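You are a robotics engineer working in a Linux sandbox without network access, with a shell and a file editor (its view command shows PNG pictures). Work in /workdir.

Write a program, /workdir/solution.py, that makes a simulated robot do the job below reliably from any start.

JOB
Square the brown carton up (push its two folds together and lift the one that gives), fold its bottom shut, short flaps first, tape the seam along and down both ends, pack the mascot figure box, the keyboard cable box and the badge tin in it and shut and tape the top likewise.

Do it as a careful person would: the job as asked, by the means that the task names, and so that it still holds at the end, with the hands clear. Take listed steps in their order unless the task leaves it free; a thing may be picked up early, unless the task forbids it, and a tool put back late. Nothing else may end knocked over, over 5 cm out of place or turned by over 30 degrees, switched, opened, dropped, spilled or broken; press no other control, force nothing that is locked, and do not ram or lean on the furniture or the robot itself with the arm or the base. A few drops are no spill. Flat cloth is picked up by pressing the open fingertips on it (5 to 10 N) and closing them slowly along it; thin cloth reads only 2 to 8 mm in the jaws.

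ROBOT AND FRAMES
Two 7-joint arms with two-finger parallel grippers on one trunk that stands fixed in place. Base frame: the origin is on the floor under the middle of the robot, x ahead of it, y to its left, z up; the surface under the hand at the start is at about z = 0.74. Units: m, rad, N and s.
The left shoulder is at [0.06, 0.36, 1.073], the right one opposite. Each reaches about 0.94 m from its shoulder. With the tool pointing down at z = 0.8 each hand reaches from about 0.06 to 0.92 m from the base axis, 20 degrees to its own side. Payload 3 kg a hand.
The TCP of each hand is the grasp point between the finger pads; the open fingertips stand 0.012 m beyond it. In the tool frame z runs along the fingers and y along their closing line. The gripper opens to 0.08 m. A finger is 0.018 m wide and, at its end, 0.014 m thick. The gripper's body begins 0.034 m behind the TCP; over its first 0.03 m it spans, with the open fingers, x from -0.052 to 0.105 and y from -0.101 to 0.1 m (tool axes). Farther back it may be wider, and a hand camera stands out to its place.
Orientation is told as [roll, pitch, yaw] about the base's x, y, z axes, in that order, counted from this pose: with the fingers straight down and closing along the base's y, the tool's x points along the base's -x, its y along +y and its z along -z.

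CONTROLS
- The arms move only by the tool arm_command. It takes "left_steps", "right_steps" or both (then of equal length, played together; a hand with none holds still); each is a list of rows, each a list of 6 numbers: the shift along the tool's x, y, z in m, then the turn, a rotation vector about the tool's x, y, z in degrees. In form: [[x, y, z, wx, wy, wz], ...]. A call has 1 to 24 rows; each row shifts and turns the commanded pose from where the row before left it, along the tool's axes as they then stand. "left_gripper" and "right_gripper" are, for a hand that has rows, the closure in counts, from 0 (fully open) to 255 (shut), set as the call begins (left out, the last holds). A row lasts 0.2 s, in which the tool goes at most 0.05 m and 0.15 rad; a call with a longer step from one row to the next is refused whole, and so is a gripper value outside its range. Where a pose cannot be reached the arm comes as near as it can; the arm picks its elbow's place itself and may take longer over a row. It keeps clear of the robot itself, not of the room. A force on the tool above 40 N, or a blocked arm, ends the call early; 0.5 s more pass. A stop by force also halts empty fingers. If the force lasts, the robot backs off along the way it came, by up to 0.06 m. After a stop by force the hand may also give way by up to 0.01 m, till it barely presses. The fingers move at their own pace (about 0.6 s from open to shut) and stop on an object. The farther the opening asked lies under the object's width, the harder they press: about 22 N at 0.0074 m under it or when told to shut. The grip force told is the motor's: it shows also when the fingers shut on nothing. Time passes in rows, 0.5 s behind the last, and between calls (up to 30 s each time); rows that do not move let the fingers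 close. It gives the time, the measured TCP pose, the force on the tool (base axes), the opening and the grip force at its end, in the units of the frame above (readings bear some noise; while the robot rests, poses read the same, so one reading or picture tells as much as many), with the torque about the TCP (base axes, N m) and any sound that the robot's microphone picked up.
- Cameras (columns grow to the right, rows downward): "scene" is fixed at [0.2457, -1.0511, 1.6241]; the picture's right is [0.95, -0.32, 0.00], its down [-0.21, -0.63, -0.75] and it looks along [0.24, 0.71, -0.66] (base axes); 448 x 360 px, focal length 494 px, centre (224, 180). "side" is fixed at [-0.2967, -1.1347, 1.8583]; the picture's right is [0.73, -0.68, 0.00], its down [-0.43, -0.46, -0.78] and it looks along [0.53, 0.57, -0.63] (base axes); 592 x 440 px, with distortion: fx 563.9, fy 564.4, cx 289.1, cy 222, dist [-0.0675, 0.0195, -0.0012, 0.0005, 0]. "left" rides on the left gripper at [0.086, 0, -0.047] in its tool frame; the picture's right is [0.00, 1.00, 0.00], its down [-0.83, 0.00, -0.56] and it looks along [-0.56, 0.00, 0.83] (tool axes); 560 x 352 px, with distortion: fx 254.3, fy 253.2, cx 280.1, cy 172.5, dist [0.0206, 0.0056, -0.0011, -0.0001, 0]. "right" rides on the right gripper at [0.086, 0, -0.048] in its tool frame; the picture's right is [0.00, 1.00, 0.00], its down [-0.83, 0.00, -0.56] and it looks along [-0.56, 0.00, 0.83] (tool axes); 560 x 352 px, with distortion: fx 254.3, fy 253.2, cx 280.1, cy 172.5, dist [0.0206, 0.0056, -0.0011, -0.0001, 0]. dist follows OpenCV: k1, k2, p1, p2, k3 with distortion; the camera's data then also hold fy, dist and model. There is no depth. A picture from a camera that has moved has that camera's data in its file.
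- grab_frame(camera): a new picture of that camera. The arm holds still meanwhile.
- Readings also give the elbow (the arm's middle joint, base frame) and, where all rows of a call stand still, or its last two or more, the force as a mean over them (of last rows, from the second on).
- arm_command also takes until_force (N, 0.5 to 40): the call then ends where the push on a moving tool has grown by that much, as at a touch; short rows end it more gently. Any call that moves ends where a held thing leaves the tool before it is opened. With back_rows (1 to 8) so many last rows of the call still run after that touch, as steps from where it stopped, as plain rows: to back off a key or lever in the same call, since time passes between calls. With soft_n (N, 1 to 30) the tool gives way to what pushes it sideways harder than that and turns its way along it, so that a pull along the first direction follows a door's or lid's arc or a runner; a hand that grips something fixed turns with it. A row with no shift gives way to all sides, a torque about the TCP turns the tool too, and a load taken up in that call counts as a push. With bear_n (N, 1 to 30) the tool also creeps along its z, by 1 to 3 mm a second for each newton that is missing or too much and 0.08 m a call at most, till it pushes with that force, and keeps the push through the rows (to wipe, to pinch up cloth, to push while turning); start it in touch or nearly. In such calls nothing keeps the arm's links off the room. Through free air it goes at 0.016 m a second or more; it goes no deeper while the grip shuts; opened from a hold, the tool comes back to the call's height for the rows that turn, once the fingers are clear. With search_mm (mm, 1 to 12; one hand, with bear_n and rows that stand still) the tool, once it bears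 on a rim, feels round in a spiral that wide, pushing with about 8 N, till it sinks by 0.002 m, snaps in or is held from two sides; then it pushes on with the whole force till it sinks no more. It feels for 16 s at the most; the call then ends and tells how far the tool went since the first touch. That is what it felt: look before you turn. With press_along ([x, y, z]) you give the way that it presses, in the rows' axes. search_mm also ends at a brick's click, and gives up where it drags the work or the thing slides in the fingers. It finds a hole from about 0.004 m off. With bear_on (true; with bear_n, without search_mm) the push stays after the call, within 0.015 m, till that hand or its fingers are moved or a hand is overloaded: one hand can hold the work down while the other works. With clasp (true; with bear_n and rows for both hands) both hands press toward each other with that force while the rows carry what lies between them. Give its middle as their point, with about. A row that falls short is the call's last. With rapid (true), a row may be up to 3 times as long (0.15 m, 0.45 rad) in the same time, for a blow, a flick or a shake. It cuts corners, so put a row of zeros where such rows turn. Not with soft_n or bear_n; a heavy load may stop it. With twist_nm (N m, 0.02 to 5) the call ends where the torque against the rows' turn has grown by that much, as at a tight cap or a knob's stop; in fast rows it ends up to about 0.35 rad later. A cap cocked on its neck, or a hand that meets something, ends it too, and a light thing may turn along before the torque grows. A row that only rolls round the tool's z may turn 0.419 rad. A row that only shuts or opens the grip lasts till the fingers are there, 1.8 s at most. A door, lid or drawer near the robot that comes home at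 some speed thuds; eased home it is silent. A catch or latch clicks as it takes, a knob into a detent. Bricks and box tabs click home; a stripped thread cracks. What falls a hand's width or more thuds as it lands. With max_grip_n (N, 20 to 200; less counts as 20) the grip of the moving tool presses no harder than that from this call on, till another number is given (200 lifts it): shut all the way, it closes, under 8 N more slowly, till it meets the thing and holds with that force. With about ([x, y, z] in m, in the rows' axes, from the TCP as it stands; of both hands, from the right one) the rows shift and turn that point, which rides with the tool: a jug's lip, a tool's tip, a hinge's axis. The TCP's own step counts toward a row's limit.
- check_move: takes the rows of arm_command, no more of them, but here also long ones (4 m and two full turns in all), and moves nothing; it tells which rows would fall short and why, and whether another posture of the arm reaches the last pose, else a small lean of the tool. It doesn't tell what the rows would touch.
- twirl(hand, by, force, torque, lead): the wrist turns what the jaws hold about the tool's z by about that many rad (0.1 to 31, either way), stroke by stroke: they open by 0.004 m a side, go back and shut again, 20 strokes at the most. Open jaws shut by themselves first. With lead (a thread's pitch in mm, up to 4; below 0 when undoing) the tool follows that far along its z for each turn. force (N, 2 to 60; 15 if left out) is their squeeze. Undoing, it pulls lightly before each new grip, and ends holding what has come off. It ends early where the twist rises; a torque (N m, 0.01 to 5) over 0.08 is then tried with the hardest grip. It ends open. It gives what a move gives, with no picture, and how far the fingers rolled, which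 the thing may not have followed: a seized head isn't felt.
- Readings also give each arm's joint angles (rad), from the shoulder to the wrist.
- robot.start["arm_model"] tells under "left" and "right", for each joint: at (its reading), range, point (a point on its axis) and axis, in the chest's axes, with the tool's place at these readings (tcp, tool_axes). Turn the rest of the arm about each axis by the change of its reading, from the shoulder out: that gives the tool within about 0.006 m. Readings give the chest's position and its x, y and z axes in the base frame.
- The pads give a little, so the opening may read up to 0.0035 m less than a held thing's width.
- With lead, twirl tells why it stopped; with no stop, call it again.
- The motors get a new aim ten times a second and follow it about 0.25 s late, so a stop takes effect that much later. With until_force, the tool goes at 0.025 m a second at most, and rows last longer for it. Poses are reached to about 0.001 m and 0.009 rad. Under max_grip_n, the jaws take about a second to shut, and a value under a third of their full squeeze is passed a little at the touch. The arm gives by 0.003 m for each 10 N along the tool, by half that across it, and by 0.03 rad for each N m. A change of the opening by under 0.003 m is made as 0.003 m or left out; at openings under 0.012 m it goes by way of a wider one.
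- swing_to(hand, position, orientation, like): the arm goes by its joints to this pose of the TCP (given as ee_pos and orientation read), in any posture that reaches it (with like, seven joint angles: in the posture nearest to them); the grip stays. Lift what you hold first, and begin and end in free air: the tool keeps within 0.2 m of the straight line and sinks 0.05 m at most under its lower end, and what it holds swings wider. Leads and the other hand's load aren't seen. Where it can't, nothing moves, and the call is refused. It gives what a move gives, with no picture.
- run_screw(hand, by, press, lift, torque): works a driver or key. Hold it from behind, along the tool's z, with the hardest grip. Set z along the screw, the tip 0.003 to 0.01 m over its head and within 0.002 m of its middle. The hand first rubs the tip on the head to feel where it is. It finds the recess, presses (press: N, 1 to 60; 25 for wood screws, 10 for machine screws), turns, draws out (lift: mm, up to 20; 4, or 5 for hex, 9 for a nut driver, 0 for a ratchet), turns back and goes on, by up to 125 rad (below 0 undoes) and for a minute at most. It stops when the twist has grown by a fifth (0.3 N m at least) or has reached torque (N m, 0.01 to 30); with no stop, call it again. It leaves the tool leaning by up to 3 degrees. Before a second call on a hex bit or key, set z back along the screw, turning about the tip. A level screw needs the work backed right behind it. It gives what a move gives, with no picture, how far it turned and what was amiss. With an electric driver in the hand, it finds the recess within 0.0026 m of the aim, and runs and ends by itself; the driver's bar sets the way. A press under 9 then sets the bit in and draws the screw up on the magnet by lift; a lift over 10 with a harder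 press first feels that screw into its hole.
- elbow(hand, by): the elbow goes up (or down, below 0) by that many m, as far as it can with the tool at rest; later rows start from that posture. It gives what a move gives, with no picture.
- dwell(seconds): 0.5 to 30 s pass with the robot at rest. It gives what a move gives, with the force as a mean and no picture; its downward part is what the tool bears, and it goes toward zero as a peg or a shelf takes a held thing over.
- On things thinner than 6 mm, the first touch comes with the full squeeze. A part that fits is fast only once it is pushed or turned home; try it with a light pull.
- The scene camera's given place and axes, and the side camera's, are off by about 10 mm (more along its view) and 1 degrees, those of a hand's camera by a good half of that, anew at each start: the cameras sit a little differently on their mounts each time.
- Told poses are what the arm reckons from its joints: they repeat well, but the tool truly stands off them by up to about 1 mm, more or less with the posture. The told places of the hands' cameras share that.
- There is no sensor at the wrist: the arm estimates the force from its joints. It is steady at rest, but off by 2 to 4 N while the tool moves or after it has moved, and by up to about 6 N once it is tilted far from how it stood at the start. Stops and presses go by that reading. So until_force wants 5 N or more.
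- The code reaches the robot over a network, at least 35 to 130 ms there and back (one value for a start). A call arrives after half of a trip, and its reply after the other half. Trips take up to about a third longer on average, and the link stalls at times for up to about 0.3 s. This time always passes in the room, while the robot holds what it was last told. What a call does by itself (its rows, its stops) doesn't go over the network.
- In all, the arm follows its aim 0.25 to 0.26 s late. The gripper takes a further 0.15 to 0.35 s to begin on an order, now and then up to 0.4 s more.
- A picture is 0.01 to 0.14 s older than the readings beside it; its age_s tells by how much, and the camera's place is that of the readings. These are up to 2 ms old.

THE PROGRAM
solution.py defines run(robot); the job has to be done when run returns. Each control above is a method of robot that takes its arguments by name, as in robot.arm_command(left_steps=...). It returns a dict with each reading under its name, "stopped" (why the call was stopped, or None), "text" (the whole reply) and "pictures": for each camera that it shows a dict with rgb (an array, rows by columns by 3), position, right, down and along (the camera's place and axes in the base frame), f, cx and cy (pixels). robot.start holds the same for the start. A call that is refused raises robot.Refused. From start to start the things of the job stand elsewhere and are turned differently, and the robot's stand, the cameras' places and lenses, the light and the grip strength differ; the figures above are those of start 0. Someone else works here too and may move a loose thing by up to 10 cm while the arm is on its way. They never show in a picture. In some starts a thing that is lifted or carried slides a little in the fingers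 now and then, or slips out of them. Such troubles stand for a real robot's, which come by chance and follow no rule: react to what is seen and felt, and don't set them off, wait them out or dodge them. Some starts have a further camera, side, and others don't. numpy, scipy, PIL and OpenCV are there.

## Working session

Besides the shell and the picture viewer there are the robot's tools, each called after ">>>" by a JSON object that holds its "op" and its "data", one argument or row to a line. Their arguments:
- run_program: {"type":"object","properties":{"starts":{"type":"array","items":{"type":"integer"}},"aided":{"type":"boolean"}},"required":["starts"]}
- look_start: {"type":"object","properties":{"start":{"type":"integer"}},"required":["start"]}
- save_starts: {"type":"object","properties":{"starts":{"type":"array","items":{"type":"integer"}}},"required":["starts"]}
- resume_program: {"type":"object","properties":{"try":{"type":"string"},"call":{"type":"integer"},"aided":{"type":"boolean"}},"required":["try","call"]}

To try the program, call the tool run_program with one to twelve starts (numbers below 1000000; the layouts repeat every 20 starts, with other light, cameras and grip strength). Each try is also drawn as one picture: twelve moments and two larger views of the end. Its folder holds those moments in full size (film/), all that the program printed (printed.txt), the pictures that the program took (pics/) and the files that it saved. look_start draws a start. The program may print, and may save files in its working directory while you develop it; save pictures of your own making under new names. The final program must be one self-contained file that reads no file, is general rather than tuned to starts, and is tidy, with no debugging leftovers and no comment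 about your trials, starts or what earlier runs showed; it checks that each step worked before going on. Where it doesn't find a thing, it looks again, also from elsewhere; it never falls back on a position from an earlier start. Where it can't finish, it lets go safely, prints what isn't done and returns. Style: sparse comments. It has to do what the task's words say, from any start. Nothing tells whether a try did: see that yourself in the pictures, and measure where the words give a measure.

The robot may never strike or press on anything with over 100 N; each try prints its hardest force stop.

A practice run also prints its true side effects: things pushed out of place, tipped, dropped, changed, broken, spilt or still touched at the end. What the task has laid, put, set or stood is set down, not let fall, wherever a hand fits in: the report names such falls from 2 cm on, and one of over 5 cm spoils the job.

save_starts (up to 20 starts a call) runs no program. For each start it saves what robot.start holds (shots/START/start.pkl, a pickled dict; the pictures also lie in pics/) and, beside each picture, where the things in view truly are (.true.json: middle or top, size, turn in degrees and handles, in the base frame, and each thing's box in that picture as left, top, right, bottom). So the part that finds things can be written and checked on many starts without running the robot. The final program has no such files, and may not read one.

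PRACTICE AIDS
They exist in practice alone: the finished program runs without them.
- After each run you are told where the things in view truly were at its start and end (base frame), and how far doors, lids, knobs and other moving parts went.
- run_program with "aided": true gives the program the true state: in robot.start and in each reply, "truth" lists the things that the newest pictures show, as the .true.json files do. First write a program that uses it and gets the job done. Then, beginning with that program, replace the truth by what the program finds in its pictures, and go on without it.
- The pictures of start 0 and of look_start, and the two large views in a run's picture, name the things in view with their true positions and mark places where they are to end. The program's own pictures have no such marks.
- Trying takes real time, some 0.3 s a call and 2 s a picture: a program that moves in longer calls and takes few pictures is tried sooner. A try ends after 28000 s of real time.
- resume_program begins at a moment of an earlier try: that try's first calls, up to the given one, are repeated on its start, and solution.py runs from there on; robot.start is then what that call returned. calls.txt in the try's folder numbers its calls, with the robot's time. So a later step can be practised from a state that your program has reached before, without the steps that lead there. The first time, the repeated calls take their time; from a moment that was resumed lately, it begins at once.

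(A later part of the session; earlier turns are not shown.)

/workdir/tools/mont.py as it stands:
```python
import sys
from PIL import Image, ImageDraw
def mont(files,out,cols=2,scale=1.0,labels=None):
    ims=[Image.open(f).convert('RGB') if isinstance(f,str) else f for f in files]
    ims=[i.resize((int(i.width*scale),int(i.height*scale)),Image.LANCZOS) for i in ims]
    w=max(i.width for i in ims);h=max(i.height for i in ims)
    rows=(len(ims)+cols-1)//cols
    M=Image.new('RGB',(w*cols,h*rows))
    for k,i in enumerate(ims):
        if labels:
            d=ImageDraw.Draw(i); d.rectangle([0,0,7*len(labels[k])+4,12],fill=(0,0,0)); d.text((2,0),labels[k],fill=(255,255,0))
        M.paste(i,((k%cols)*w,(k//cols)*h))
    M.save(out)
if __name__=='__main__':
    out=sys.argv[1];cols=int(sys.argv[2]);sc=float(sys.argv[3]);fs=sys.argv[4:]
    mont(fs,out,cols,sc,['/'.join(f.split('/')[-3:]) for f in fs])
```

View /workdir/v/a.png

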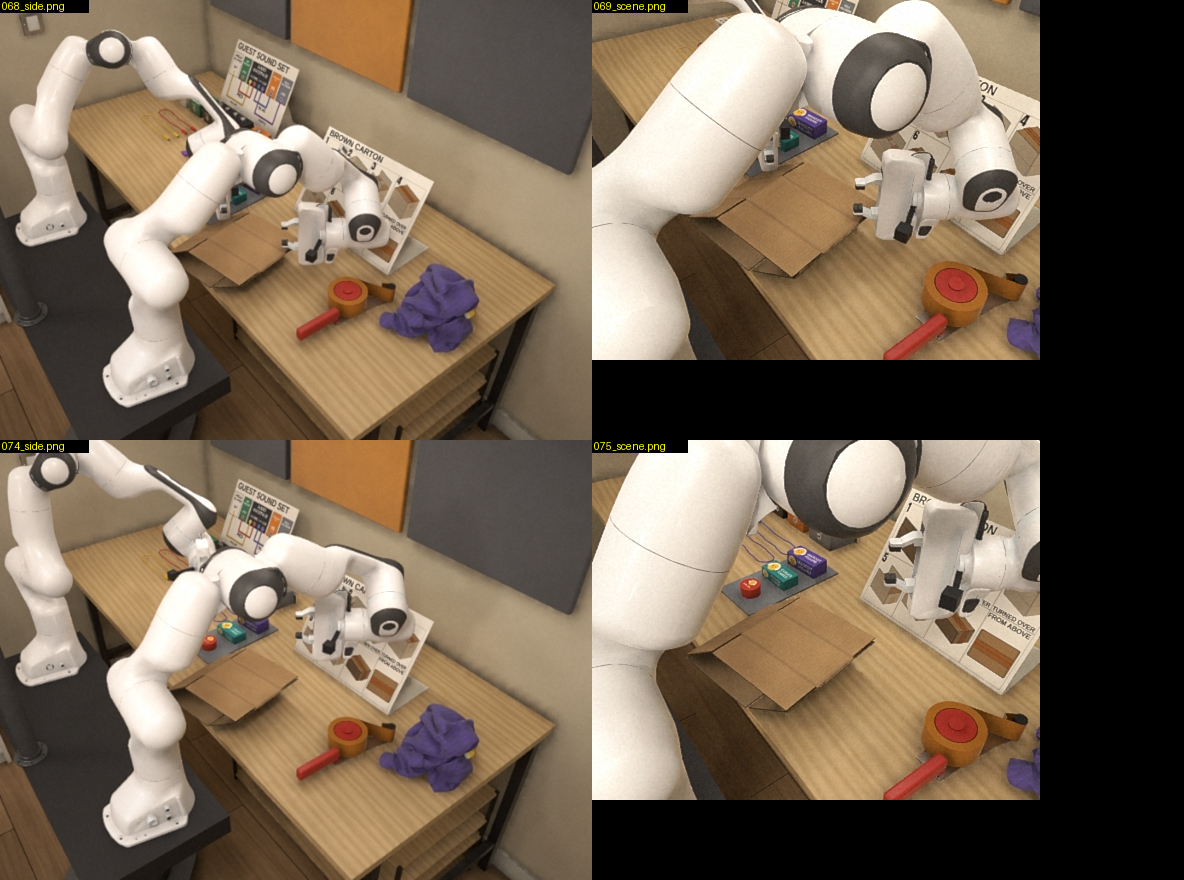

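```bash
cd /workdir; ls exp tools runs; cat exp/lib0.py
```

```text
exp:
e1.py
e10.py
e11.py
e12.py
e13.py
e2.py
e3.py
e4.py
e5.py
e6.py
e7.py
e8.py
e9.py
g0.py
kin.py
lib0.py

runs:
002_start0
003_start8
004_start8
005_start8
006_start8
007_start8
008_start8
009_start8
010_start8
011_start8
012_start8
013_start8
014_start8
015_start8
016_start8
017_start8
018_start8
019_start8
020_start8
021_start8

tools:
ba0.py
geo.py
last.py
map.py
mont.py
reach.py
reach2.py
reach3.py
import time
import numpy as np
import cv2
from scipy.spatial.transform import Rotation as Rot
np.set_printoptions(precision=4, suppress=True, linewidth=160)

R0 = np.diag([-1.0, 1.0, -1.0])
X, Y, Z = np.eye(3)
CAM_AT = np.array([0.086, 0, -0.0475])
CAM_AXES = np.array([[0, 1, 0], [-0.8264, 0, -0.563], [-0.563, 0, 0.8264]]).T

def V(*a): return np.array(a, float)
def unit(v): return np.asarray(v, float) / np.linalg.norm(v)
def rot(axis, deg): return Rot.from_rotvec(unit(axis) * np.radians(deg)).as_matrix()
def from_rpy(o): return Rot.from_euler('xyz', o).as_matrix() @ R0
def to_rpy(R): return Rot.from_matrix(R @ R0).as_euler('xyz')
def down(yaw=0): return rot(Z, yaw) @ R0
def frame(z, x=None, y=None):
    z = unit(z)
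    if x is not None:
        x = unit(x - z * (x @ z)); return np.column_stack([x, np.cross(z, x), z])
    y = unit(y - z * (y @ z)); return np.column_stack([np.cross(y, z), y, z])
def cam_pose(eye, at, right):
    a = unit(at - eye); r = unit(right - a * (right @ a))
    R = np.column_stack([r, np.cross(a, r), a]) @ CAM_AXES.T
    R = Rot.from_matrix(R).as_matrix()
    return eye - R @ CAM_AT, R

class Bot:
    def __init__(s, robot):
        s.r = robot; s.last = robot.start; s.cmd = {}
        s.truth = {}; s.log = open('truth.jsonl','w')
        s.take(robot.start)
        for h in ('left', 'right'): s.cmd[h] = s.pose(h)
    def take(s, o):
        if 'left_ee_pos' in o: s.last = o
        tr = o.get('truth')
        if tr:
            if isinstance(tr, dict): tr = tr.get('things', tr)
            for t in tr: s.truth[t['name']] = t
            import json; s.log.write(json.dumps({'t':o.get('t'),'things':tr})+'\n'); s.log.flush()
        return o
    def pose(s, h): return np.array(s.last[h + '_ee_pos'], float), from_rpy(s.last[h + '_orientation'])
    def force(s, h): return np.array(s.last[h + '_force'], float)
    def q(s, h): return np.array(s.last[h + '_joint angles'], float)
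    def info(s, tag='', hands='lr', q=False):
        o = s.last
        print(f"[{tag}] t={o['t']:.1f}", (o.get('stopped') or '')[:110])
        for h in ('left', 'right'):
            if h[0] in hands: print('   ', h[0], s.pose(h)[0], 'err', ((s.pose(h)[0] - s.cmd[h][0]) * 1000).round(1), 'F', s.force(h), *(('q', s.q(h).round(2)) if q else ()))
    def swing(s, h, p, R, like=None):
        kw = {} if like is None else {'like': [float(v) for v in like]}
        o = s.take(s.r.swing_to(hand=h, position=[float(v) for v in p], orientation=[float(v) for v in to_rpy(R)], **kw))
        s.cmd[h] = (np.array(p, float), R)
        return o
    def rows(s, h, poses):
        p0, Ra = s.cmd[h]; out = []
        for p, R in poses:
            out.append([float(v) for v in np.r_[Ra.T @ (p - p0), np.degrees(Rot.from_matrix(Ra.T @ R).as_rotvec())]])
            p0, Ra = p, R
        return out
    def play(s, paths, grip=None, **kw):
        n = max(len(v) for v in paths.values())
        paths = {h: list(v) + [v[-1]] * (n - len(v)) for h, v in paths.items()}
        for i in range(0, n, 24):
            a = dict(kw)
            for h, v in paths.items():
                a[h + '_steps'] = s.rows(h, v[i:i + 24])
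                if grip and h in grip and i == 0: a[h + '_gripper'] = int(grip[h])
            o = s.take(s.r.arm_command(**a))
            for h, v in paths.items(): s.cmd[h] = v[i:i + 24][-1]
            if o['stopped'] or 'bear_n' in kw or 'soft_n' in kw:
                for h in paths: s.cmd[h] = s.pose(h)
                if o['stopped']: break
        return o
    def line(s, a, b, step=0.04, turn=0.13, n=None):
        (p0, Ra), (p1, Rb) = a, b
        w = Rot.from_matrix(Ra.T @ Rb).as_rotvec()
        n = n or max(1, int(np.ceil(max(np.linalg.norm(p1 - p0) / step, np.linalg.norm(w) / turn))))
        return [(p0 + (p1 - p0) * k / n, Ra @ Rot.from_rotvec(w * k / n).as_matrix()) for k in range(1, n + 1)]
    def go(s, step=0.04, turn=0.13, grip=None, **kw):
        """left=/right= one pose or a list of poses; legs are played together."""
        goals = {h: kw.pop(h) for h in ('left', 'right') if h in kw}
        goals = {h: (g if isinstance(g, list) else [g]) for h, g in goals.items()}
        m = max(len(g) for g in goals.values())
        at = {h: s.cmd[h] for h in goals}; paths = {h: [] for h in goals}
        for k in range(m):
            to = {}
            for h, g in goals.items():
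                p, R = g[min(k, len(g) - 1)]
                to[h] = (at[h][0] if p is None else np.array(p, float), at[h][1] if R is None else R)
            n = max(len(s.line(at[h], to[h], step, turn)) for h in goals)
            for h in goals: paths[h] += s.line(at[h], to[h], n=n)
            at = to
        return s.play(paths, grip, **kw)
    def grip(s, n=1, **kw):
        g = {h: kw.pop(h) for h in ('left', 'right') if h in kw}
        return s.play({h: [s.cmd[h]] * n for h in g}, g, **kw)
    def pic(s, cam):
        o = s.take(s.r.grab_frame(camera=cam))
        return o['pictures'][cam]
    def show(s, *keys):
        for n, t in s.truth.items():
            if any(k in n for k in keys):
                print('   T', n, {k: t[k] for k in ('centre', 'yaw', 'tilt', 'now', 'handles', 'top', 'size') if k in t})

def cart(b):
    T=b.truth
    s=' '.join(f"{n[13:].replace(' flap','').replace(' bottom','B').replace(' top','T').replace(' wall','W')}={T[n]['now']:.0f}" for n in sorted(T) if 'now' in T[n])
    c=T.get('brown carton',{})
    print('    C',c.get('centre'),c.get('yaw'),c.get('tilt'),s)
def hdir(d): return V(np.cos(np.radians(d)),np.sin(np.radians(d)),0)
```

```bash
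cd /workdir; cat exp/e12.py; echo ------; cat exp/e13.py; echo ------; cat exp/e11.py; echo -----; cat exp/g0.py
```

```text
def run(robot):
    b = Bot(robot)
    t={'top':[0.367,-0.13,0.818],'yaw':-76}; a=hdir(t['yaw']); bb=np.cross(Z,a)
    c=V(*t['top'])+0.045*bb; c[2]=0.7433
    B0=c+0.105*a
    def state(al,rho,tl,tr,pre,sh):
        B=B0+sh*a
        L=B+0.21*(-np.cos(np.radians(rho))*a+np.sin(np.radians(rho))*Z)
        R=B+0.15*(np.cos(np.radians(al-rho))*a+np.sin(np.radians(al-rho))*Z)
        RL=rot(bb,-tl)@frame(-Z,x=-a); RR=rot(bb,tr)@frame(-Z,x=a)
        r=0.0033*min(1,al/60)
        return (L+RL@V(0.009,0,-0.010)+(pre-r)*a,RL),(R+RR@V(0.009,0,-0.009)-(pre-r)*a,RR)
    def rep(tag):
        T=b.truth; C=T.get('brown carton'); s=str(T['brown carton left wall']['now'])
        if C:
            f=-np.cos(np.radians(C['tilt']))*a+np.sin(np.radians(C['tilt']))*Z; L=V(*C['centre'])+0.105*f; al=T['brown carton left wall']['now']; sg=np.radians(al-C['tilt'])
            B=L-0.21*f; R=B+0.15*(np.cos(sg)*a+np.sin(sg)*Z)
            s=f"al {al:.0f} rho {C['tilt']} yaw {C['yaw']} dB {((B-B0)@a*1000):.0f},{(B-B0)[2]*1000:.0f} "+' '.join(str((b.pose(h)[1].T@(P-b.pose(h)[0])*1000).round()) for h,P in(('left',L),('right',R)))
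        print(tag,s,b.force('left'),b.force('right'),(b.last['stopped'] or '')[:60])
    def path(k0,k1,n):
        S=[state(*(np.array(k0)+(np.array(k1)-k0)*x)) for x in np.linspace(0,1,n+1)[1:]]
        b.play({'left':[s[0] for s in S],'right':[s[1] for s in S]}); rep(k1[0]); return k1
    k=[128,54,27,10,0,0]; b.cmd['left'],b.cmd['right']=state(*k); b.pic('side')
    for k1,n in (([130,55,32,28,0,0],5),([150,64,42,40,0,0],6),([165,68,50,45,0,0],6)):
        k=path(k,k1,n)
    b.pic('side'); b.pic('scene'); b.info('q',q=True)
    for k1,n in (([150,64,42,38,0,0],5),([120,45,30,20,0,0],6),([102,25,30,10,0,0],6),([95,14,33,10,0,0],5)):
        k=path(k,k1,n)
    b.go(right=(b.cmd['right'][0]+0.03*a,None),step=0.01); rep('right off')
    b.go(left=(b.cmd['left'][0]-0.025*Z-0.012*a,None),step=0.005); rep('down')
    b.go(left=(b.cmd['left'][0]-0.03*a+0.01*Z,None),step=0.005); b.pic('side'); rep('off')
------
def run(robot):
    b = Bot(robot)
    t={'top':[0.367,-0.13,0.818],'yaw':-76}; a=hdir(t['yaw']); bb=np.cross(Z,a)
    c=V(*t['top'])+0.045*bb; c[2]=0.7433
    B0=c+0.105*a
    def state(al,rho,tl,tr,pre,sh):
        B=B0+sh*a
        L=B+0.21*(-np.cos(np.radians(rho))*a+np.sin(np.radians(rho))*Z)
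        R=B+0.15*(np.cos(np.radians(al-rho))*a+np.sin(np.radians(al-rho))*Z)
        RL=rot(bb,-tl)@frame(-Z,x=-a); RR=rot(bb,tr)@frame(-Z,x=a)
        r=0.0033*min(1,al/60)
        return (L+RL@V(0.009,0,-0.010)+(pre-r)*a,RL),(R+RR@V(0.009,0,-0.009)-(pre-r)*a,RR)
    def rep(tag):
        T=b.truth; C=T.get('brown carton'); s=str(T['brown carton left wall']['now'])
        if C:
            f=-np.cos(np.radians(C['tilt']))*a+np.sin(np.radians(C['tilt']))*Z; L=V(*C['centre'])+0.105*f; al=T['brown carton left wall']['now']; sg=np.radians(al-C['tilt'])
            B=L-0.21*f; R=B+0.15*(np.cos(sg)*a+np.sin(sg)*Z)
            s=f"al {al:.0f} rho {C['tilt']} yaw {C['yaw']} dB {((B-B0)@a*1000):.0f},{(B-B0)[2]*1000:.0f} "+' '.join(str((b.pose(h)[1].T@(P-b.pose(h)[0])*1000).round()) for h,P in(('left',L),('right',R)))
        print(tag,s,b.force('left'),b.force('right'),(b.last['stopped'] or '')[:60])
    def path(k0,k1,n):
        S=[state(*(np.array(k0)+(np.array(k1)-k0)*x)) for x in np.linspace(0,1,n+1)[1:]]
        b.play({'left':[s[0] for s in S],'right':[s[1] for s in S]}); rep(k1[0]); return k1
    k=[128,54,27,10,0,0]; b.cmd['left'],b.cmd['right']=state(*k); b.pic('side')
    for k1,n in (([134,56,30,12,0,0],3),([105,35,22,8,0,0],6),([80,12,20,5,0,0],6),([72,4,12,5,0,0],5)):
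        k=path(k,k1,n)
    b.go(left=(b.cmd['left'][0]-0.02*a,None),right=(b.cmd['right'][0]+0.02*a,None),step=0.01); b.pic('side'); rep('off')
    al=np.radians(b.truth['brown carton left wall']['now']); e=np.cos(al)*a+np.sin(al)*Z
    C=V(*b.truth['brown carton']['centre']); C[2]=0.7435
    PL=C-0.105*a+0.135*e-0.004*a; PR=C+0.105*a+0.135*e+0.004*a; M=(PL+PR)/2; tip=V(-0.009,0,0.012)
    def clasp(pre,kap=0,d=0*Z,tau=50):
        K=rot(-a,kap); RL=K@rot(bb,-tau)@frame(-Z,x=-a); RR=K@rot(bb,tau)@frame(-Z,x=a)
        return (PL+pre*a+d-RL@tip,RL),(PR-pre*a+d-RR@tip,RR)
    def play(S,tag): b.play({'left':[s[0] for s in S],'right':[s[1] for s in S]}); b.info(tag); cart(b)
    l,r=clasp(-0.02); b.go(left=[(b.cmd['left'][0]+0.13*Z,None),l],right=r)
    play([clasp(x) for x in (-.01,-.003,0,.002,.004)],'clasp')
    S=[]
    for kap in np.linspace(0,90,14):
        h=0.135*np.sin(al)*np.cos(np.radians(kap))+0.1255*np.sin(np.radians(kap))+0.012
        S.append(clasp(.004,kap,(0.7435+h-M[2])*Z+0.05*kap/90*bb))
    play(S,'turned'); b.pic('side'); b.pic('scene'); b.info('q',q=True)
    d=(0.74+0.1255-M[2])*Z+0.05*bb
    play([clasp(.004,90,d+x*Z) for x in (.008,.004,.002,0)],'down')
    play([clasp(x,90,d) for x in (0,-.005,-.015)],'open')
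    b.go(left=(b.cmd['left'][0]-0.03*a+0.2*Z,None),right=(b.cmd['right'][0]+0.03*a+0.2*Z,None)); b.pic('side'); b.pic('scene'); cart(b)
------
TR=[(0,1.5,-5,2.5,9),(0,1.5,-5,5,9),(0,1.5,-5,6.5,9),(0,3,-5,5,9),(3,1.8,-5,2.5,9),(3,1.8,-5,5,9),(3,3.5,-5,4,9),(0,1.5,-5,8,9)]
def trials(b):
    first=True
    t=b.truth['brown carton inside']; a=hdir(t['yaw']); bb=np.cross(Z,a)
    c=V(*t['top'])+0.045*bb; c[2]=0.74
    for tl,zl,tr,zr,pre in TR:
        RL=rot(bb,-tl)@frame(-Z,x=-a); RR=rot(bb,tr)@frame(-Z,x=a); tip=V(-0.009,0,0.012)
        def st(pre,al=2,up=0):
            d=0.15*(np.cos(np.radians(al))-1)*a+0.15*(np.sin(np.radians(al))-np.sin(np.radians(2)))*Z
            return (c-0.105*a+(zl/1000+up)*Z+pre/1000*a-RL@tip,RL),(c+0.255*a+(zr/1000+up)*Z-pre/1000*a+d-RR@tip,RR)
        l,r=st(-8); l2,r2=st(-8,up=0.1 if first else 0.008)
        b.go(left=[l2,l],right=[r2,r],grip={'left':100,'right':100},step=0.03)
        if first: b.pic('side'); first=False
        def play(S): b.play({'left':[s[0] for s in S],'right':[s[1] for s in S]})
        play([st(-4),st(0),st(pre/2),st(pre)]); z=[round((b.pose(h)[0]+b.pose(h)[1]@tip)[2]*1000-740,1) for h in('left','right')]; f0=round((b.force('right')-b.force('left'))@a/2)
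        play([st(pre,x) for x in (4,6,8,11,14)])
        T=b.truth; print((tl,zl,tr,zr,pre),'al',T['brown carton left wall']['now'],'F',f0,round((b.force('right')-b.force('left'))@a/-2),'z',T['brown carton back wall']['centre'][2],*z)
        play([st(pre,x) for x in (9,5,2)]+[st(0),st(-8)])
def run(robot):
    b = Bot(robot); trials(b)
    t=b.truth['brown carton inside']; a=hdir(t['yaw']); bb=np.cross(Z,a)
    c=V(*t['top'])+0.045*bb; c[2]=0.7433
    B0=c+0.105*a
    def state(al,rho,tl,tr,pre,sh):
        B=B0+sh*a
        L=B+0.21*(-np.cos(np.radians(rho))*a+np.sin(np.radians(rho))*Z)
        R=B+0.15*(np.cos(np.radians(al-rho))*a+np.sin(np.radians(al-rho))*Z)
        RL=rot(bb,-tl)@frame(-Z,x=-a); RR=rot(bb,tr)@frame(-Z,x=a)
        r=0.0033*min(1,al/60)
        return (L+RL@V(0.009,0,-0.010)+(pre-r)*a,RL),(R+RR@V(0.009,0,-0.009)-(pre-r)*a,RR)
    def rep(tag):
        T=b.truth; C=T.get('brown carton'); s=str(T['brown carton left wall']['now'])
        if C:
            f=-np.cos(np.radians(C['tilt']))*a+np.sin(np.radians(C['tilt']))*Z; L=V(*C['centre'])+0.105*f; al=T['brown carton left wall']['now']; sg=np.radians(al-C['tilt'])
            B=L-0.21*f; R=B+0.15*(np.cos(sg)*a+np.sin(sg)*Z)
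            s=f"al {al:.0f} rho {C['tilt']} yaw {C['yaw']} dB {((B-B0)@a*1000):.0f},{(B-B0)[2]*1000:.0f} "+' '.join(str((b.pose(h)[1].T@(P-b.pose(h)[0])*1000).round()) for h,P in(('left',L),('right',R)))
        print(tag,s,b.force('left'),b.force('right'),(b.last['stopped'] or '')[:60])
    def path(k0,k1,n):
        S=[state(*(np.array(k0)+(np.array(k1)-k0)*x)) for x in np.linspace(0,1,n+1)[1:]]
        b.play({'left':[s[0] for s in S],'right':[s[1] for s in S]}); rep(k1[0]); return k1
    l,r=state(2,0,3,-5,-0.010,0)
    b.go(left=l,right=r,step=0.02); b.pic('side')
    k=[2,0,3,-5,.009,0]; l,r=state(*k); b.go(left=l,right=r,step=0.004)
    for k1,n in (([12,0,3,-5,.008,0],5),([40,0,3,0,.002,0],8),([60,12,5,0,.001,0],5),([90,32,12,0,0,0],6),([128,54,27,10,0,0],8),([150,64,40,20,0,0],6),([165,68,50,28,0,0],6)):
        k=path(k,k1,n)
        if k[0]==60: b.pic('side')
    b.pic('side'); b.pic('scene')
    for k1,n in (([150,64,40,20,0,0],5),([120,45,30,8,0,0],6),([102,25,30,8,0,0],6),([95,14,33,8,0,0],5)):
        k=path(k,k1,n)
    b.go(right=(b.cmd['right'][0]+0.03*a,None),step=0.01); rep('right off')
    b.go(left=(b.cmd['left'][0]-0.025*Z-0.012*a,None),step=0.005); rep('down')
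    b.go(left=(b.cmd['left'][0]-0.03*a+0.01*Z,None),step=0.005); b.pic('side'); rep('off')
-----
def gunpose(roller,t,phi,ug=-0.045,beta=0):
    u=-np.cos(np.radians(phi))*Z-np.sin(np.radians(phi))*t; v=np.sin(np.radians(phi))*Z-np.cos(np.radians(phi))*t; w=np.cross(u,v)
    return roller+(ug-0.1415)*u+0.033*v, frame(-w*np.cos(np.radians(beta))+u*np.sin(np.radians(beta)),y=v)
def gun(b):
    g=b.truth['red tape gun']; p,R=b.pose('right')
    c=R.T@(V(*g['centre'])-p); h=R.T@(V(*g['handles'][0])-p)
    print('    gun in tool: centre',(c*1000).round(),'handle',(h*1000).round(),'yaw',g['yaw'],'tilt',g['tilt'],'w',b.last['right_width'],'G',b.last['right_grasp_force'],'M',V(*b.last['right_wrist_torque']))
    for n,t in b.truth.items():
        if 'tape' in n and n!='red tape gun': print('    ',t)
class Gun:
    def __init__(s,b,r,psi,phi): s.b=b; s.st=np.r_[r,psi,phi]
    def pose(s,x): return gunpose(x[:3],hdir(x[3]),x[4])
    def to(s,*keys,step=0.02,**kw):
        P=[]
        for k in keys:
            k=np.array([s.st[i] if k[i] is None else k[i] for i in range(5)],float); d=np.abs(k-s.st)
            n=int(np.ceil(max(np.linalg.norm(d[:3])/step,d[3]/6,d[4]/6,1)))
            P+=[s.pose(s.st+(k-s.st)*i/n) for i in range(1,n+1)]; s.st=k
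        return s.b.play({'right':P},**kw)
```

```bash
cd /workdir; cat exp/kin.py; cat tools/last.py; cat tools/geo.py; ls start0/pics shots/8 shots/8/pics; cat shots/8/pics/*side*.true.json | head -c 5000
```

```text
def spin(axis, ang):
    return Rot.from_rotvec(np.asarray(ang)[..., None] * axis).as_matrix()
def turn_between(w, u, v):
    return np.arctan2(np.cross(u, v) @ w, (u * v).sum(-1) - (u @ w) * (v @ w))
def two_turns(w1, w2, u, v, sign):
    """Angles about w1 and w2 that take u to v (w2 first)."""
    k, n = w1 @ w2, np.cross(w1, w2)
    a = (k * (u @ w2) - v @ w1) / (k * k - 1); b = (k * (v @ w1) - u @ w2) / (k * k - 1)
    g = ((u * u).sum(-1) - a * a - b * b - 2 * a * b * k) / (n @ n)
    m = a[:, None] * w1 + b[:, None] * w2 + sign * np.sqrt(np.abs(g))[:, None] * n
    return turn_between(w1, m, v), turn_between(w2, u, m), g >= 0
class Arm:
    def __init__(s, start, hand):
        m = start['arm_model'][hand]
        C = np.array(start['chest axes'], float).T; o = np.array(start['chest position'], float)
        s.at = np.array(m['at']); s.lo, s.hi = np.array(m['range']).T
        s.pt = np.array(m['point']) @ C.T + o
        s.ax = np.array([unit(C @ a) for a in np.array(m['axis'])])
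        s.tcp = C @ m['tcp'] + o
        s.R = Rot.from_matrix(C @ np.array(m['tool_axes']).T).as_matrix()
    def fk(s, q):
        R, t, pts = np.eye(3), np.zeros(3), []
        for i, d in enumerate(q - s.at):
            pts.append(R @ s.pt[i] + t)
            R = R @ spin(s.ax[i], d)
            t = pts[-1] - R @ s.pt[i]
        return R @ s.tcp + t, R @ s.R, np.array(pts)
    def margin(s, q): return np.minimum(q - s.lo, s.hi - q)
    def postures(s, p, R, n=230):
        """All joint solutions within the limits, sampled over the last joint."""
        ax, S, E, W, F = s.ax, s.pt[1], s.pt[3], s.pt[5], s.pt[6]
        d7 = np.linspace(s.lo[6], s.hi[6], n) - s.at[6]
        Rt = R @ s.R.T
        G = Rt @ spin(ax[6], -d7)
        Wn = p + Rt @ (F - s.tcp) + G @ (W - F)
        u, v = (x - ax[3] * (x @ ax[3]) for x in (W - E, S - E))
        c = (u @ u + v @ v - ((Wn - S) ** 2).sum(-1)) / (2 * np.linalg.norm(u) * np.linalg.norm(v))
        mid = turn_between(ax[3], u, v)
        d4 = mid + np.sign(-mid) * np.arccos(np.clip(c, -1, 1))
        R4 = spin(ax[3], d4); out = []
        for s1 in (1, -1):
            d5, d6, ok = two_turns(ax[4], ax[5], np.einsum('nji,nj->ni', G, S - Wn), (S - E) @ R4 + E - W, s1)
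            M = G @ (R4 @ spin(ax[4], d5) @ spin(ax[5], d6)).transpose(0, 2, 1)
            for s2 in (1, -1):
                d1, d2, ok2 = two_turns(ax[0], ax[1], np.tile(ax[2], (n, 1)), M @ ax[2], s2)
                N = (spin(ax[0], d1) @ spin(ax[1], d2)).transpose(0, 2, 1) @ M
                d3 = turn_between(ax[2], np.tile(ax[3], (n, 1)), N @ ax[3])
                q = np.column_stack([d1, d2, d3, d4, d5, d6, d7]) + s.at
                mid7 = (s.lo + s.hi) / 2
                q = (q - mid7 + np.pi) % (2 * np.pi) - np.pi + mid7
                out.append(q[ok & ok2 & (np.abs(c) <= 1) & (s.margin(q).min(1) >= 0)])
        return np.vstack(out)
    def route(s, poses, q0=None, jump=0.45):
        """The joint path along the poses that keeps farthest from the limits."""
        Q, back = [], []
        for k, (p, R) in enumerate(poses):
            q = s.postures(p, R)
            if not len(q): return -1 + k / len(poses), None
            m = s.margin(q).min(1)
            if k == 0: score = m if q0 is None else np.where(np.abs(q - q0).max(1) < jump, m, -9)
            else:
                D = np.abs(q[:, None] - Q[-1][None]).max(2)
                c = np.where(D < jump, score[None] - 0.01 * D, -9); back.append(c.argmax(1)); score = np.minimum(c.max(1), m)
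            if score.max() < -1: return -1 + k / len(poses), None
            Q.append(q)
        i = score.argmax(); best = score[i]; path = [Q[-1][i]]
        for q, b in zip(Q[-2::-1], back[::-1]): i = b[i]; path.append(q[i])
        return best, np.array(path[::-1])
import sys,glob,os; sys.path.insert(0,'tools')
from mont import mont
from PIL import Image
# last.py n cols scale [filter] [run]
n,cols,sc=int(sys.argv[1]),int(sys.argv[2]),float(sys.argv[3]); flt=sys.argv[4] if len(sys.argv)>4 else ''
run=sorted(glob.glob('runs/'+(sys.argv[5] if len(sys.argv)>5 else '')+'*'))[-1]
fs=sorted(f for f in glob.glob(run+'/pics/*.png') if flt in os.path.basename(f))[-n:]
ims=[Image.open(f).convert('RGB').rotate(180) if ('left' in f or 'right' in f) else Image.open(f).convert('RGB') for f in fs]
mont(ims,'v/a.png',cols,sc,[f.split('/')[-1] for f in fs])
import json, numpy as np, cv2
from PIL import Image, ImageDraw
def load(f):
    c=json.load(open(f.replace('.png','.json'))); c={k:(np.array(v) if isinstance(v,list) else v) for k,v in c.items()}
    c['rgb']=np.array(Image.open(f).convert('RGB')); return c
def proj(c,P):
    P=np.asarray(P,float); d=P-c['position']
    z=d@c['along']; x=d@c['right']/z; y=d@c['down']/z
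    if 'dist' in c:
        k1,k2,p1,p2,k3=c['dist']; r2=x*x+y*y; s=1+k1*r2+k2*r2**2+k3*r2**3
        x,y=x*s+2*p1*x*y+p2*(r2+2*x*x), y*s+p1*(r2+2*y*y)+2*p2*x*y
    return np.stack([c['f']*x+c['cx'],c.get('fy',c['f'])*y+c['cy']],-1)
def ortho(c,o,u,v,ur,vr,res=0.0005,grid=0.01):
    us=np.arange(ur[0],ur[1],res); vs=np.arange(vr[1],vr[0],-res)
    U,Vv=np.meshgrid(us,vs); P=o+U[...,None]*u+Vv[...,None]*v
    m=proj(c,P).astype(np.float32)
    im=Image.fromarray(cv2.remap(c['rgb'],m[...,0],m[...,1],cv2.INTER_CUBIC)); d=ImageDraw.Draw(im,'RGBA')
    if grid:
        for k in range(int(np.ceil(ur[0]/grid)),int(ur[1]/grid)+1):
            x=(k*grid-ur[0])/res; d.line([x,0,x,im.height],fill=(0,255,255,130 if k%5==0 else 45)); 
            if k%2==0: d.text((x+1,0),str(round(k*grid*1000)),fill=(0,0,255))
        for k in range(int(np.ceil(vr[0]/grid)),int(vr[1]/grid)+1):
            y=(vr[1]-k*grid)/res; d.line([0,y,im.width,y],fill=(0,255,255,130 if k%5==0 else 45)); 
            if k%2==0: d.text((0,y),str(round(k*grid*1000)),fill=(0,0,255))
    return im
shots/8:
pics
start.pkl

shots/8/pics:
000_left.json
000_left.png
000_left.true.json
000_right.json
000_right.png
000_right.true.json
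000_scene.json
000_scene.png
000_scene.true.json
000_side.json
000_side.png
000_side.true.json

start0/pics:
000_left.json
000_left.png
000_right.json
000_right.png
000_scene.json
000_scene.png
000_side.json
000_side.png
{"time_s": 0.0, "things": [{"name": "mascot figure box", "centre": [0.667, 0.139, 0.767], "size": [0.11, 0.052, 0.042], "yaw": -80.0, "tilt": 0, "foot_top_z": [0.746, 0.788], "box": [237, 168, 269, 195]}, {"name": "brown carton inside", "top": [0.367, -0.13, 0.818], "size": [0.198, 0.138], "yaw": -76.0}, {"name": "keyboard cable box", "centre": [0.573, 0.13, 0.762], "size": [0.1, 0.05, 0.032], "yaw": -84.0, "tilt": 0, "foot_top_z": [0.746, 0.778], "box": [217, 181, 247, 206]}, {"name": "badge tin", "centre": [0.478, 0.12, 0.761], "size": [0.054, 0.054, 0.03], "yaw": -84.0, "tilt": 0, "foot_top_z": [0.746, 0.776], "box": [201, 196, 218, 213]}, {"name": "prize board", "centre": [0.573, 0.13, 0.743], "size": [0.15, 0.3, 0.006], "yaw": -84.0, "tilt": 0, "foot_top_z": [0.74, 0.746], "box": [184, 180, 279, 226]}, {"name": "brown carton back top flap", "centre": [0.533, -0.243, 0.751], "handles": [[0.562, -0.235, 0.751]], "moves": "turns", "axis": [-0.24, 0.97, 0.0], "pivot": [0.496, -0.252, 0.751], "now": 0.0, "shut_open": [90.0, 0.0], "box": [255, 237, 323, 278]}, {"name": "brown carton back wall", "centre": [0.447, -0.264, 0.751], "moves": "turns", "axis": [-0.97, -0.24, 0.0], "pivot": [0.472, -0.366, 0.749], "now": 178.0, "shut_open": [90.0, 0.0], "box": [230, 249, 309, 300]}, {"name": "brown carton left top flap", "centre": [0.485, -0.069, 0.748], "handles": [[0.514, -0.062, 0.748]], "moves": "turns", "axis": [-0.24, 0.97, -0.03], "pivot": [0.448, -0.078, 0.748], "now": 0.0, "shut_open": [90.0, 0.0], "box": [219, 221, 269, 250]}, {"name": "purple lead", "centre":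 [0.605, 0.345, 0.743], "corners": [[0.584, 0.462, 0.745], [0.586, 0.247, 0.742], [0.62, 0.244, 0.742], [0.626, 0.462, 0.745]], "top_z": 0.746, "box": [188, 153, 227, 182]}, {"name": "brown carton front top flap", "centre": [0.496, -0.097, 0.742], "handles": [[0.525, -0.09, 0.742]], "moves": "turns", "axis": [0.24, -0.97, 0.0], "pivot": [0.459, -0.107, 0.742], "now": 0.0, "shut_open": [90.0, 0.0]}, {"name": "brown carton back bottom flap", "centre": [0.361, -0.286, 0.751], "handles": [[0.34, -0.326, 0.751]], "moves": "turns", "axis": [0.24, -0.97, 0.0], "pivot": [0.398, -0.277, 0.751], "now": 0.0, "shut_open": [90.0, 0.0], "box": [213, 267, 286, 315]}, {"name": "brown carton right bottom flap", "centre": [0.372, -0.314, 0.744], "handles": [[0.337, -0.298, 0.744]], "moves": "turns", "axis": [-0.24, 0.97, -0.03], "pivot": [0.409, -0.305, 0.744], "now": -0.0, "shut_open": [90.0, 0.0], "box": [230, 293, 286, 315]}, {"name": "brown carton left wall", "centre": [0.403, -0.09, 0.748], "moves": "turns", "axis": [-0.97, -0.24, 0.0], "pivot": [0.421, -0.162, 0.749], "now": 2.0, "shut_open": [90.0, 0.0], "box": [196, 232, 252, 266]}, {"name": "blue lead", "centre": [0.684, 0.345, 0.743], "corners": [[0.664, 0.462, 0.747], [0.664, 0.245, 0.742], [0.701, 0.248, 0.742], [0.706, 0.462, 0.747]], "top_z": 0.747, "box": [205, 146, 245, 175]}, {"name": "red tape gun", "centre": [0.513, -0.494, 0.769], "size": [0.307, 0.125, 0.058], "yaw": 0.0, "tilt": 0, "foot_top_z": [0.74, 0.798], "handles": [[0.419, -0.511, 0.769]], "box": [296, 277, 396, 341]}, {"name": "carton leaflet", "centre": [0.805, -0.258, 0.873], "size": [0.42, 0.193, 0.265], "yaw": -87.0, "tilt": 0, "foot_top_z": [0.74, 1.005], "box": [293, 126, 435, 276]}]}
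```

View /workdir/start0/pics/000_side.png

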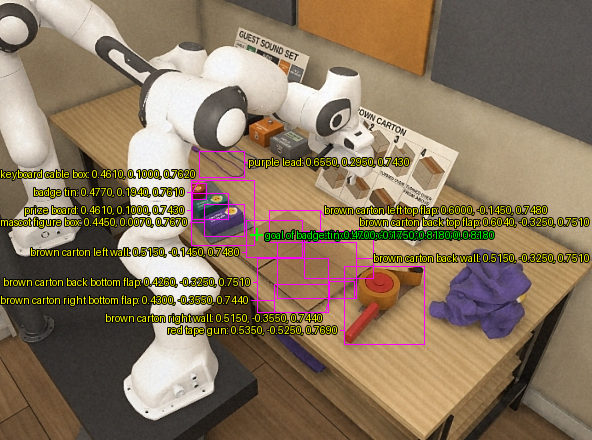

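```bash
cd /workdir; ls v; ls runs/002_start0/pics | head -50; cat tools/map.py
```

```text
a.png
b.png
x0.npy
000_left.json
000_left.png
000_right.json
000_right.png
000_scene.json
000_scene.png
000_side.json
000_side.png
003_right.json
003_right.png
005_right.json
005_right.png
008_right.json
008_right.png
010_right.json
010_right.png
012_right.json
012_right.png
015_right.json
015_right.png
017_right.json
017_right.png
020_right.json
020_right.png
021_scene.json
021_scene.png
import json,glob,numpy as np
from PIL import Image,ImageDraw
def things(s):
    T={}
    for f in glob.glob(f'shots/{s}/pics/*.true.json'):
        d=json.load(open(f))
        for t in (d if isinstance(d,list) else d['things']): T[t['name']]=t
    return T
if __name__=='__main__':
  S=230;W=int(1.4*S);H=int(1.0*S)
  M=Image.new('RGB',(W*4,H*5),'white')
  for s in range(20):
    im=Image.new('RGB',(W,H),'white');d=ImageDraw.Draw(im)
    px=lambda p:((0.6-p[1])*S,(1.05-p[0])*S)
    for x in np.arange(0.1,1.05,0.1): d.line([px((x,0.6)),px((x,-0.8))],fill=(225,225,225)); d.text(px((x,0.6)),f'{x:.1f}',fill='gray')
    for y in np.arange(-0.8,0.61,0.2): d.line([px((0,y)),px((1.05,y))],fill=(225,225,225) if abs(y)>.01 else 'gray')
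    T=things(s)
    for n,t in T.items():
        if n.startswith('brown carton') and 'inside' not in n: continue
        if 'inside' in n:
            a=np.radians(t['yaw']);A=np.array([np.cos(a),np.sin(a)]);B=np.array([-A[1],A[0]]);c=np.array(t['top'][:2])+.045*B
            P=[c+u*A+v*B for u,v in((-.105,-.125),(.255,-.125),(.255,.125),(-.105,.125))];col='brown'
        else:
            c=np.array(t.get('centre',t.get('top'))[:2]);sz=t.get('size',[.02,.02]);a=np.radians(t.get('yaw',0));A=np.array([np.cos(a),np.sin(a)]);B=np.array([-A[1],A[0]])
            P=[c+u*sz[0]/2*A+v*sz[1]/2*B for u,v in((-1,-1),(1,-1),(1,1),(-1,1))]
            col='red' if 'gun' in n else 'blue' if 'leaflet' in n else 'green' if any(k in n for k in('prize','mascot','cable box','tin')) else 'gray'
        d.polygon([px(p) for p in P],outline=col)
    d.text((W-20,2),str(s),fill='black');d.rectangle([0,0,W-1,H-1],outline='black')
    M.paste(im,((s%4)*W,(s//4)*H))
  M.save('v/a.png')
```

```bash
cd /workdir; python3 tools/map.py; cp v/a.png v/map.png; python3 tools/last.py 8 3 0.9 right 002
```

```text
(no output)
```

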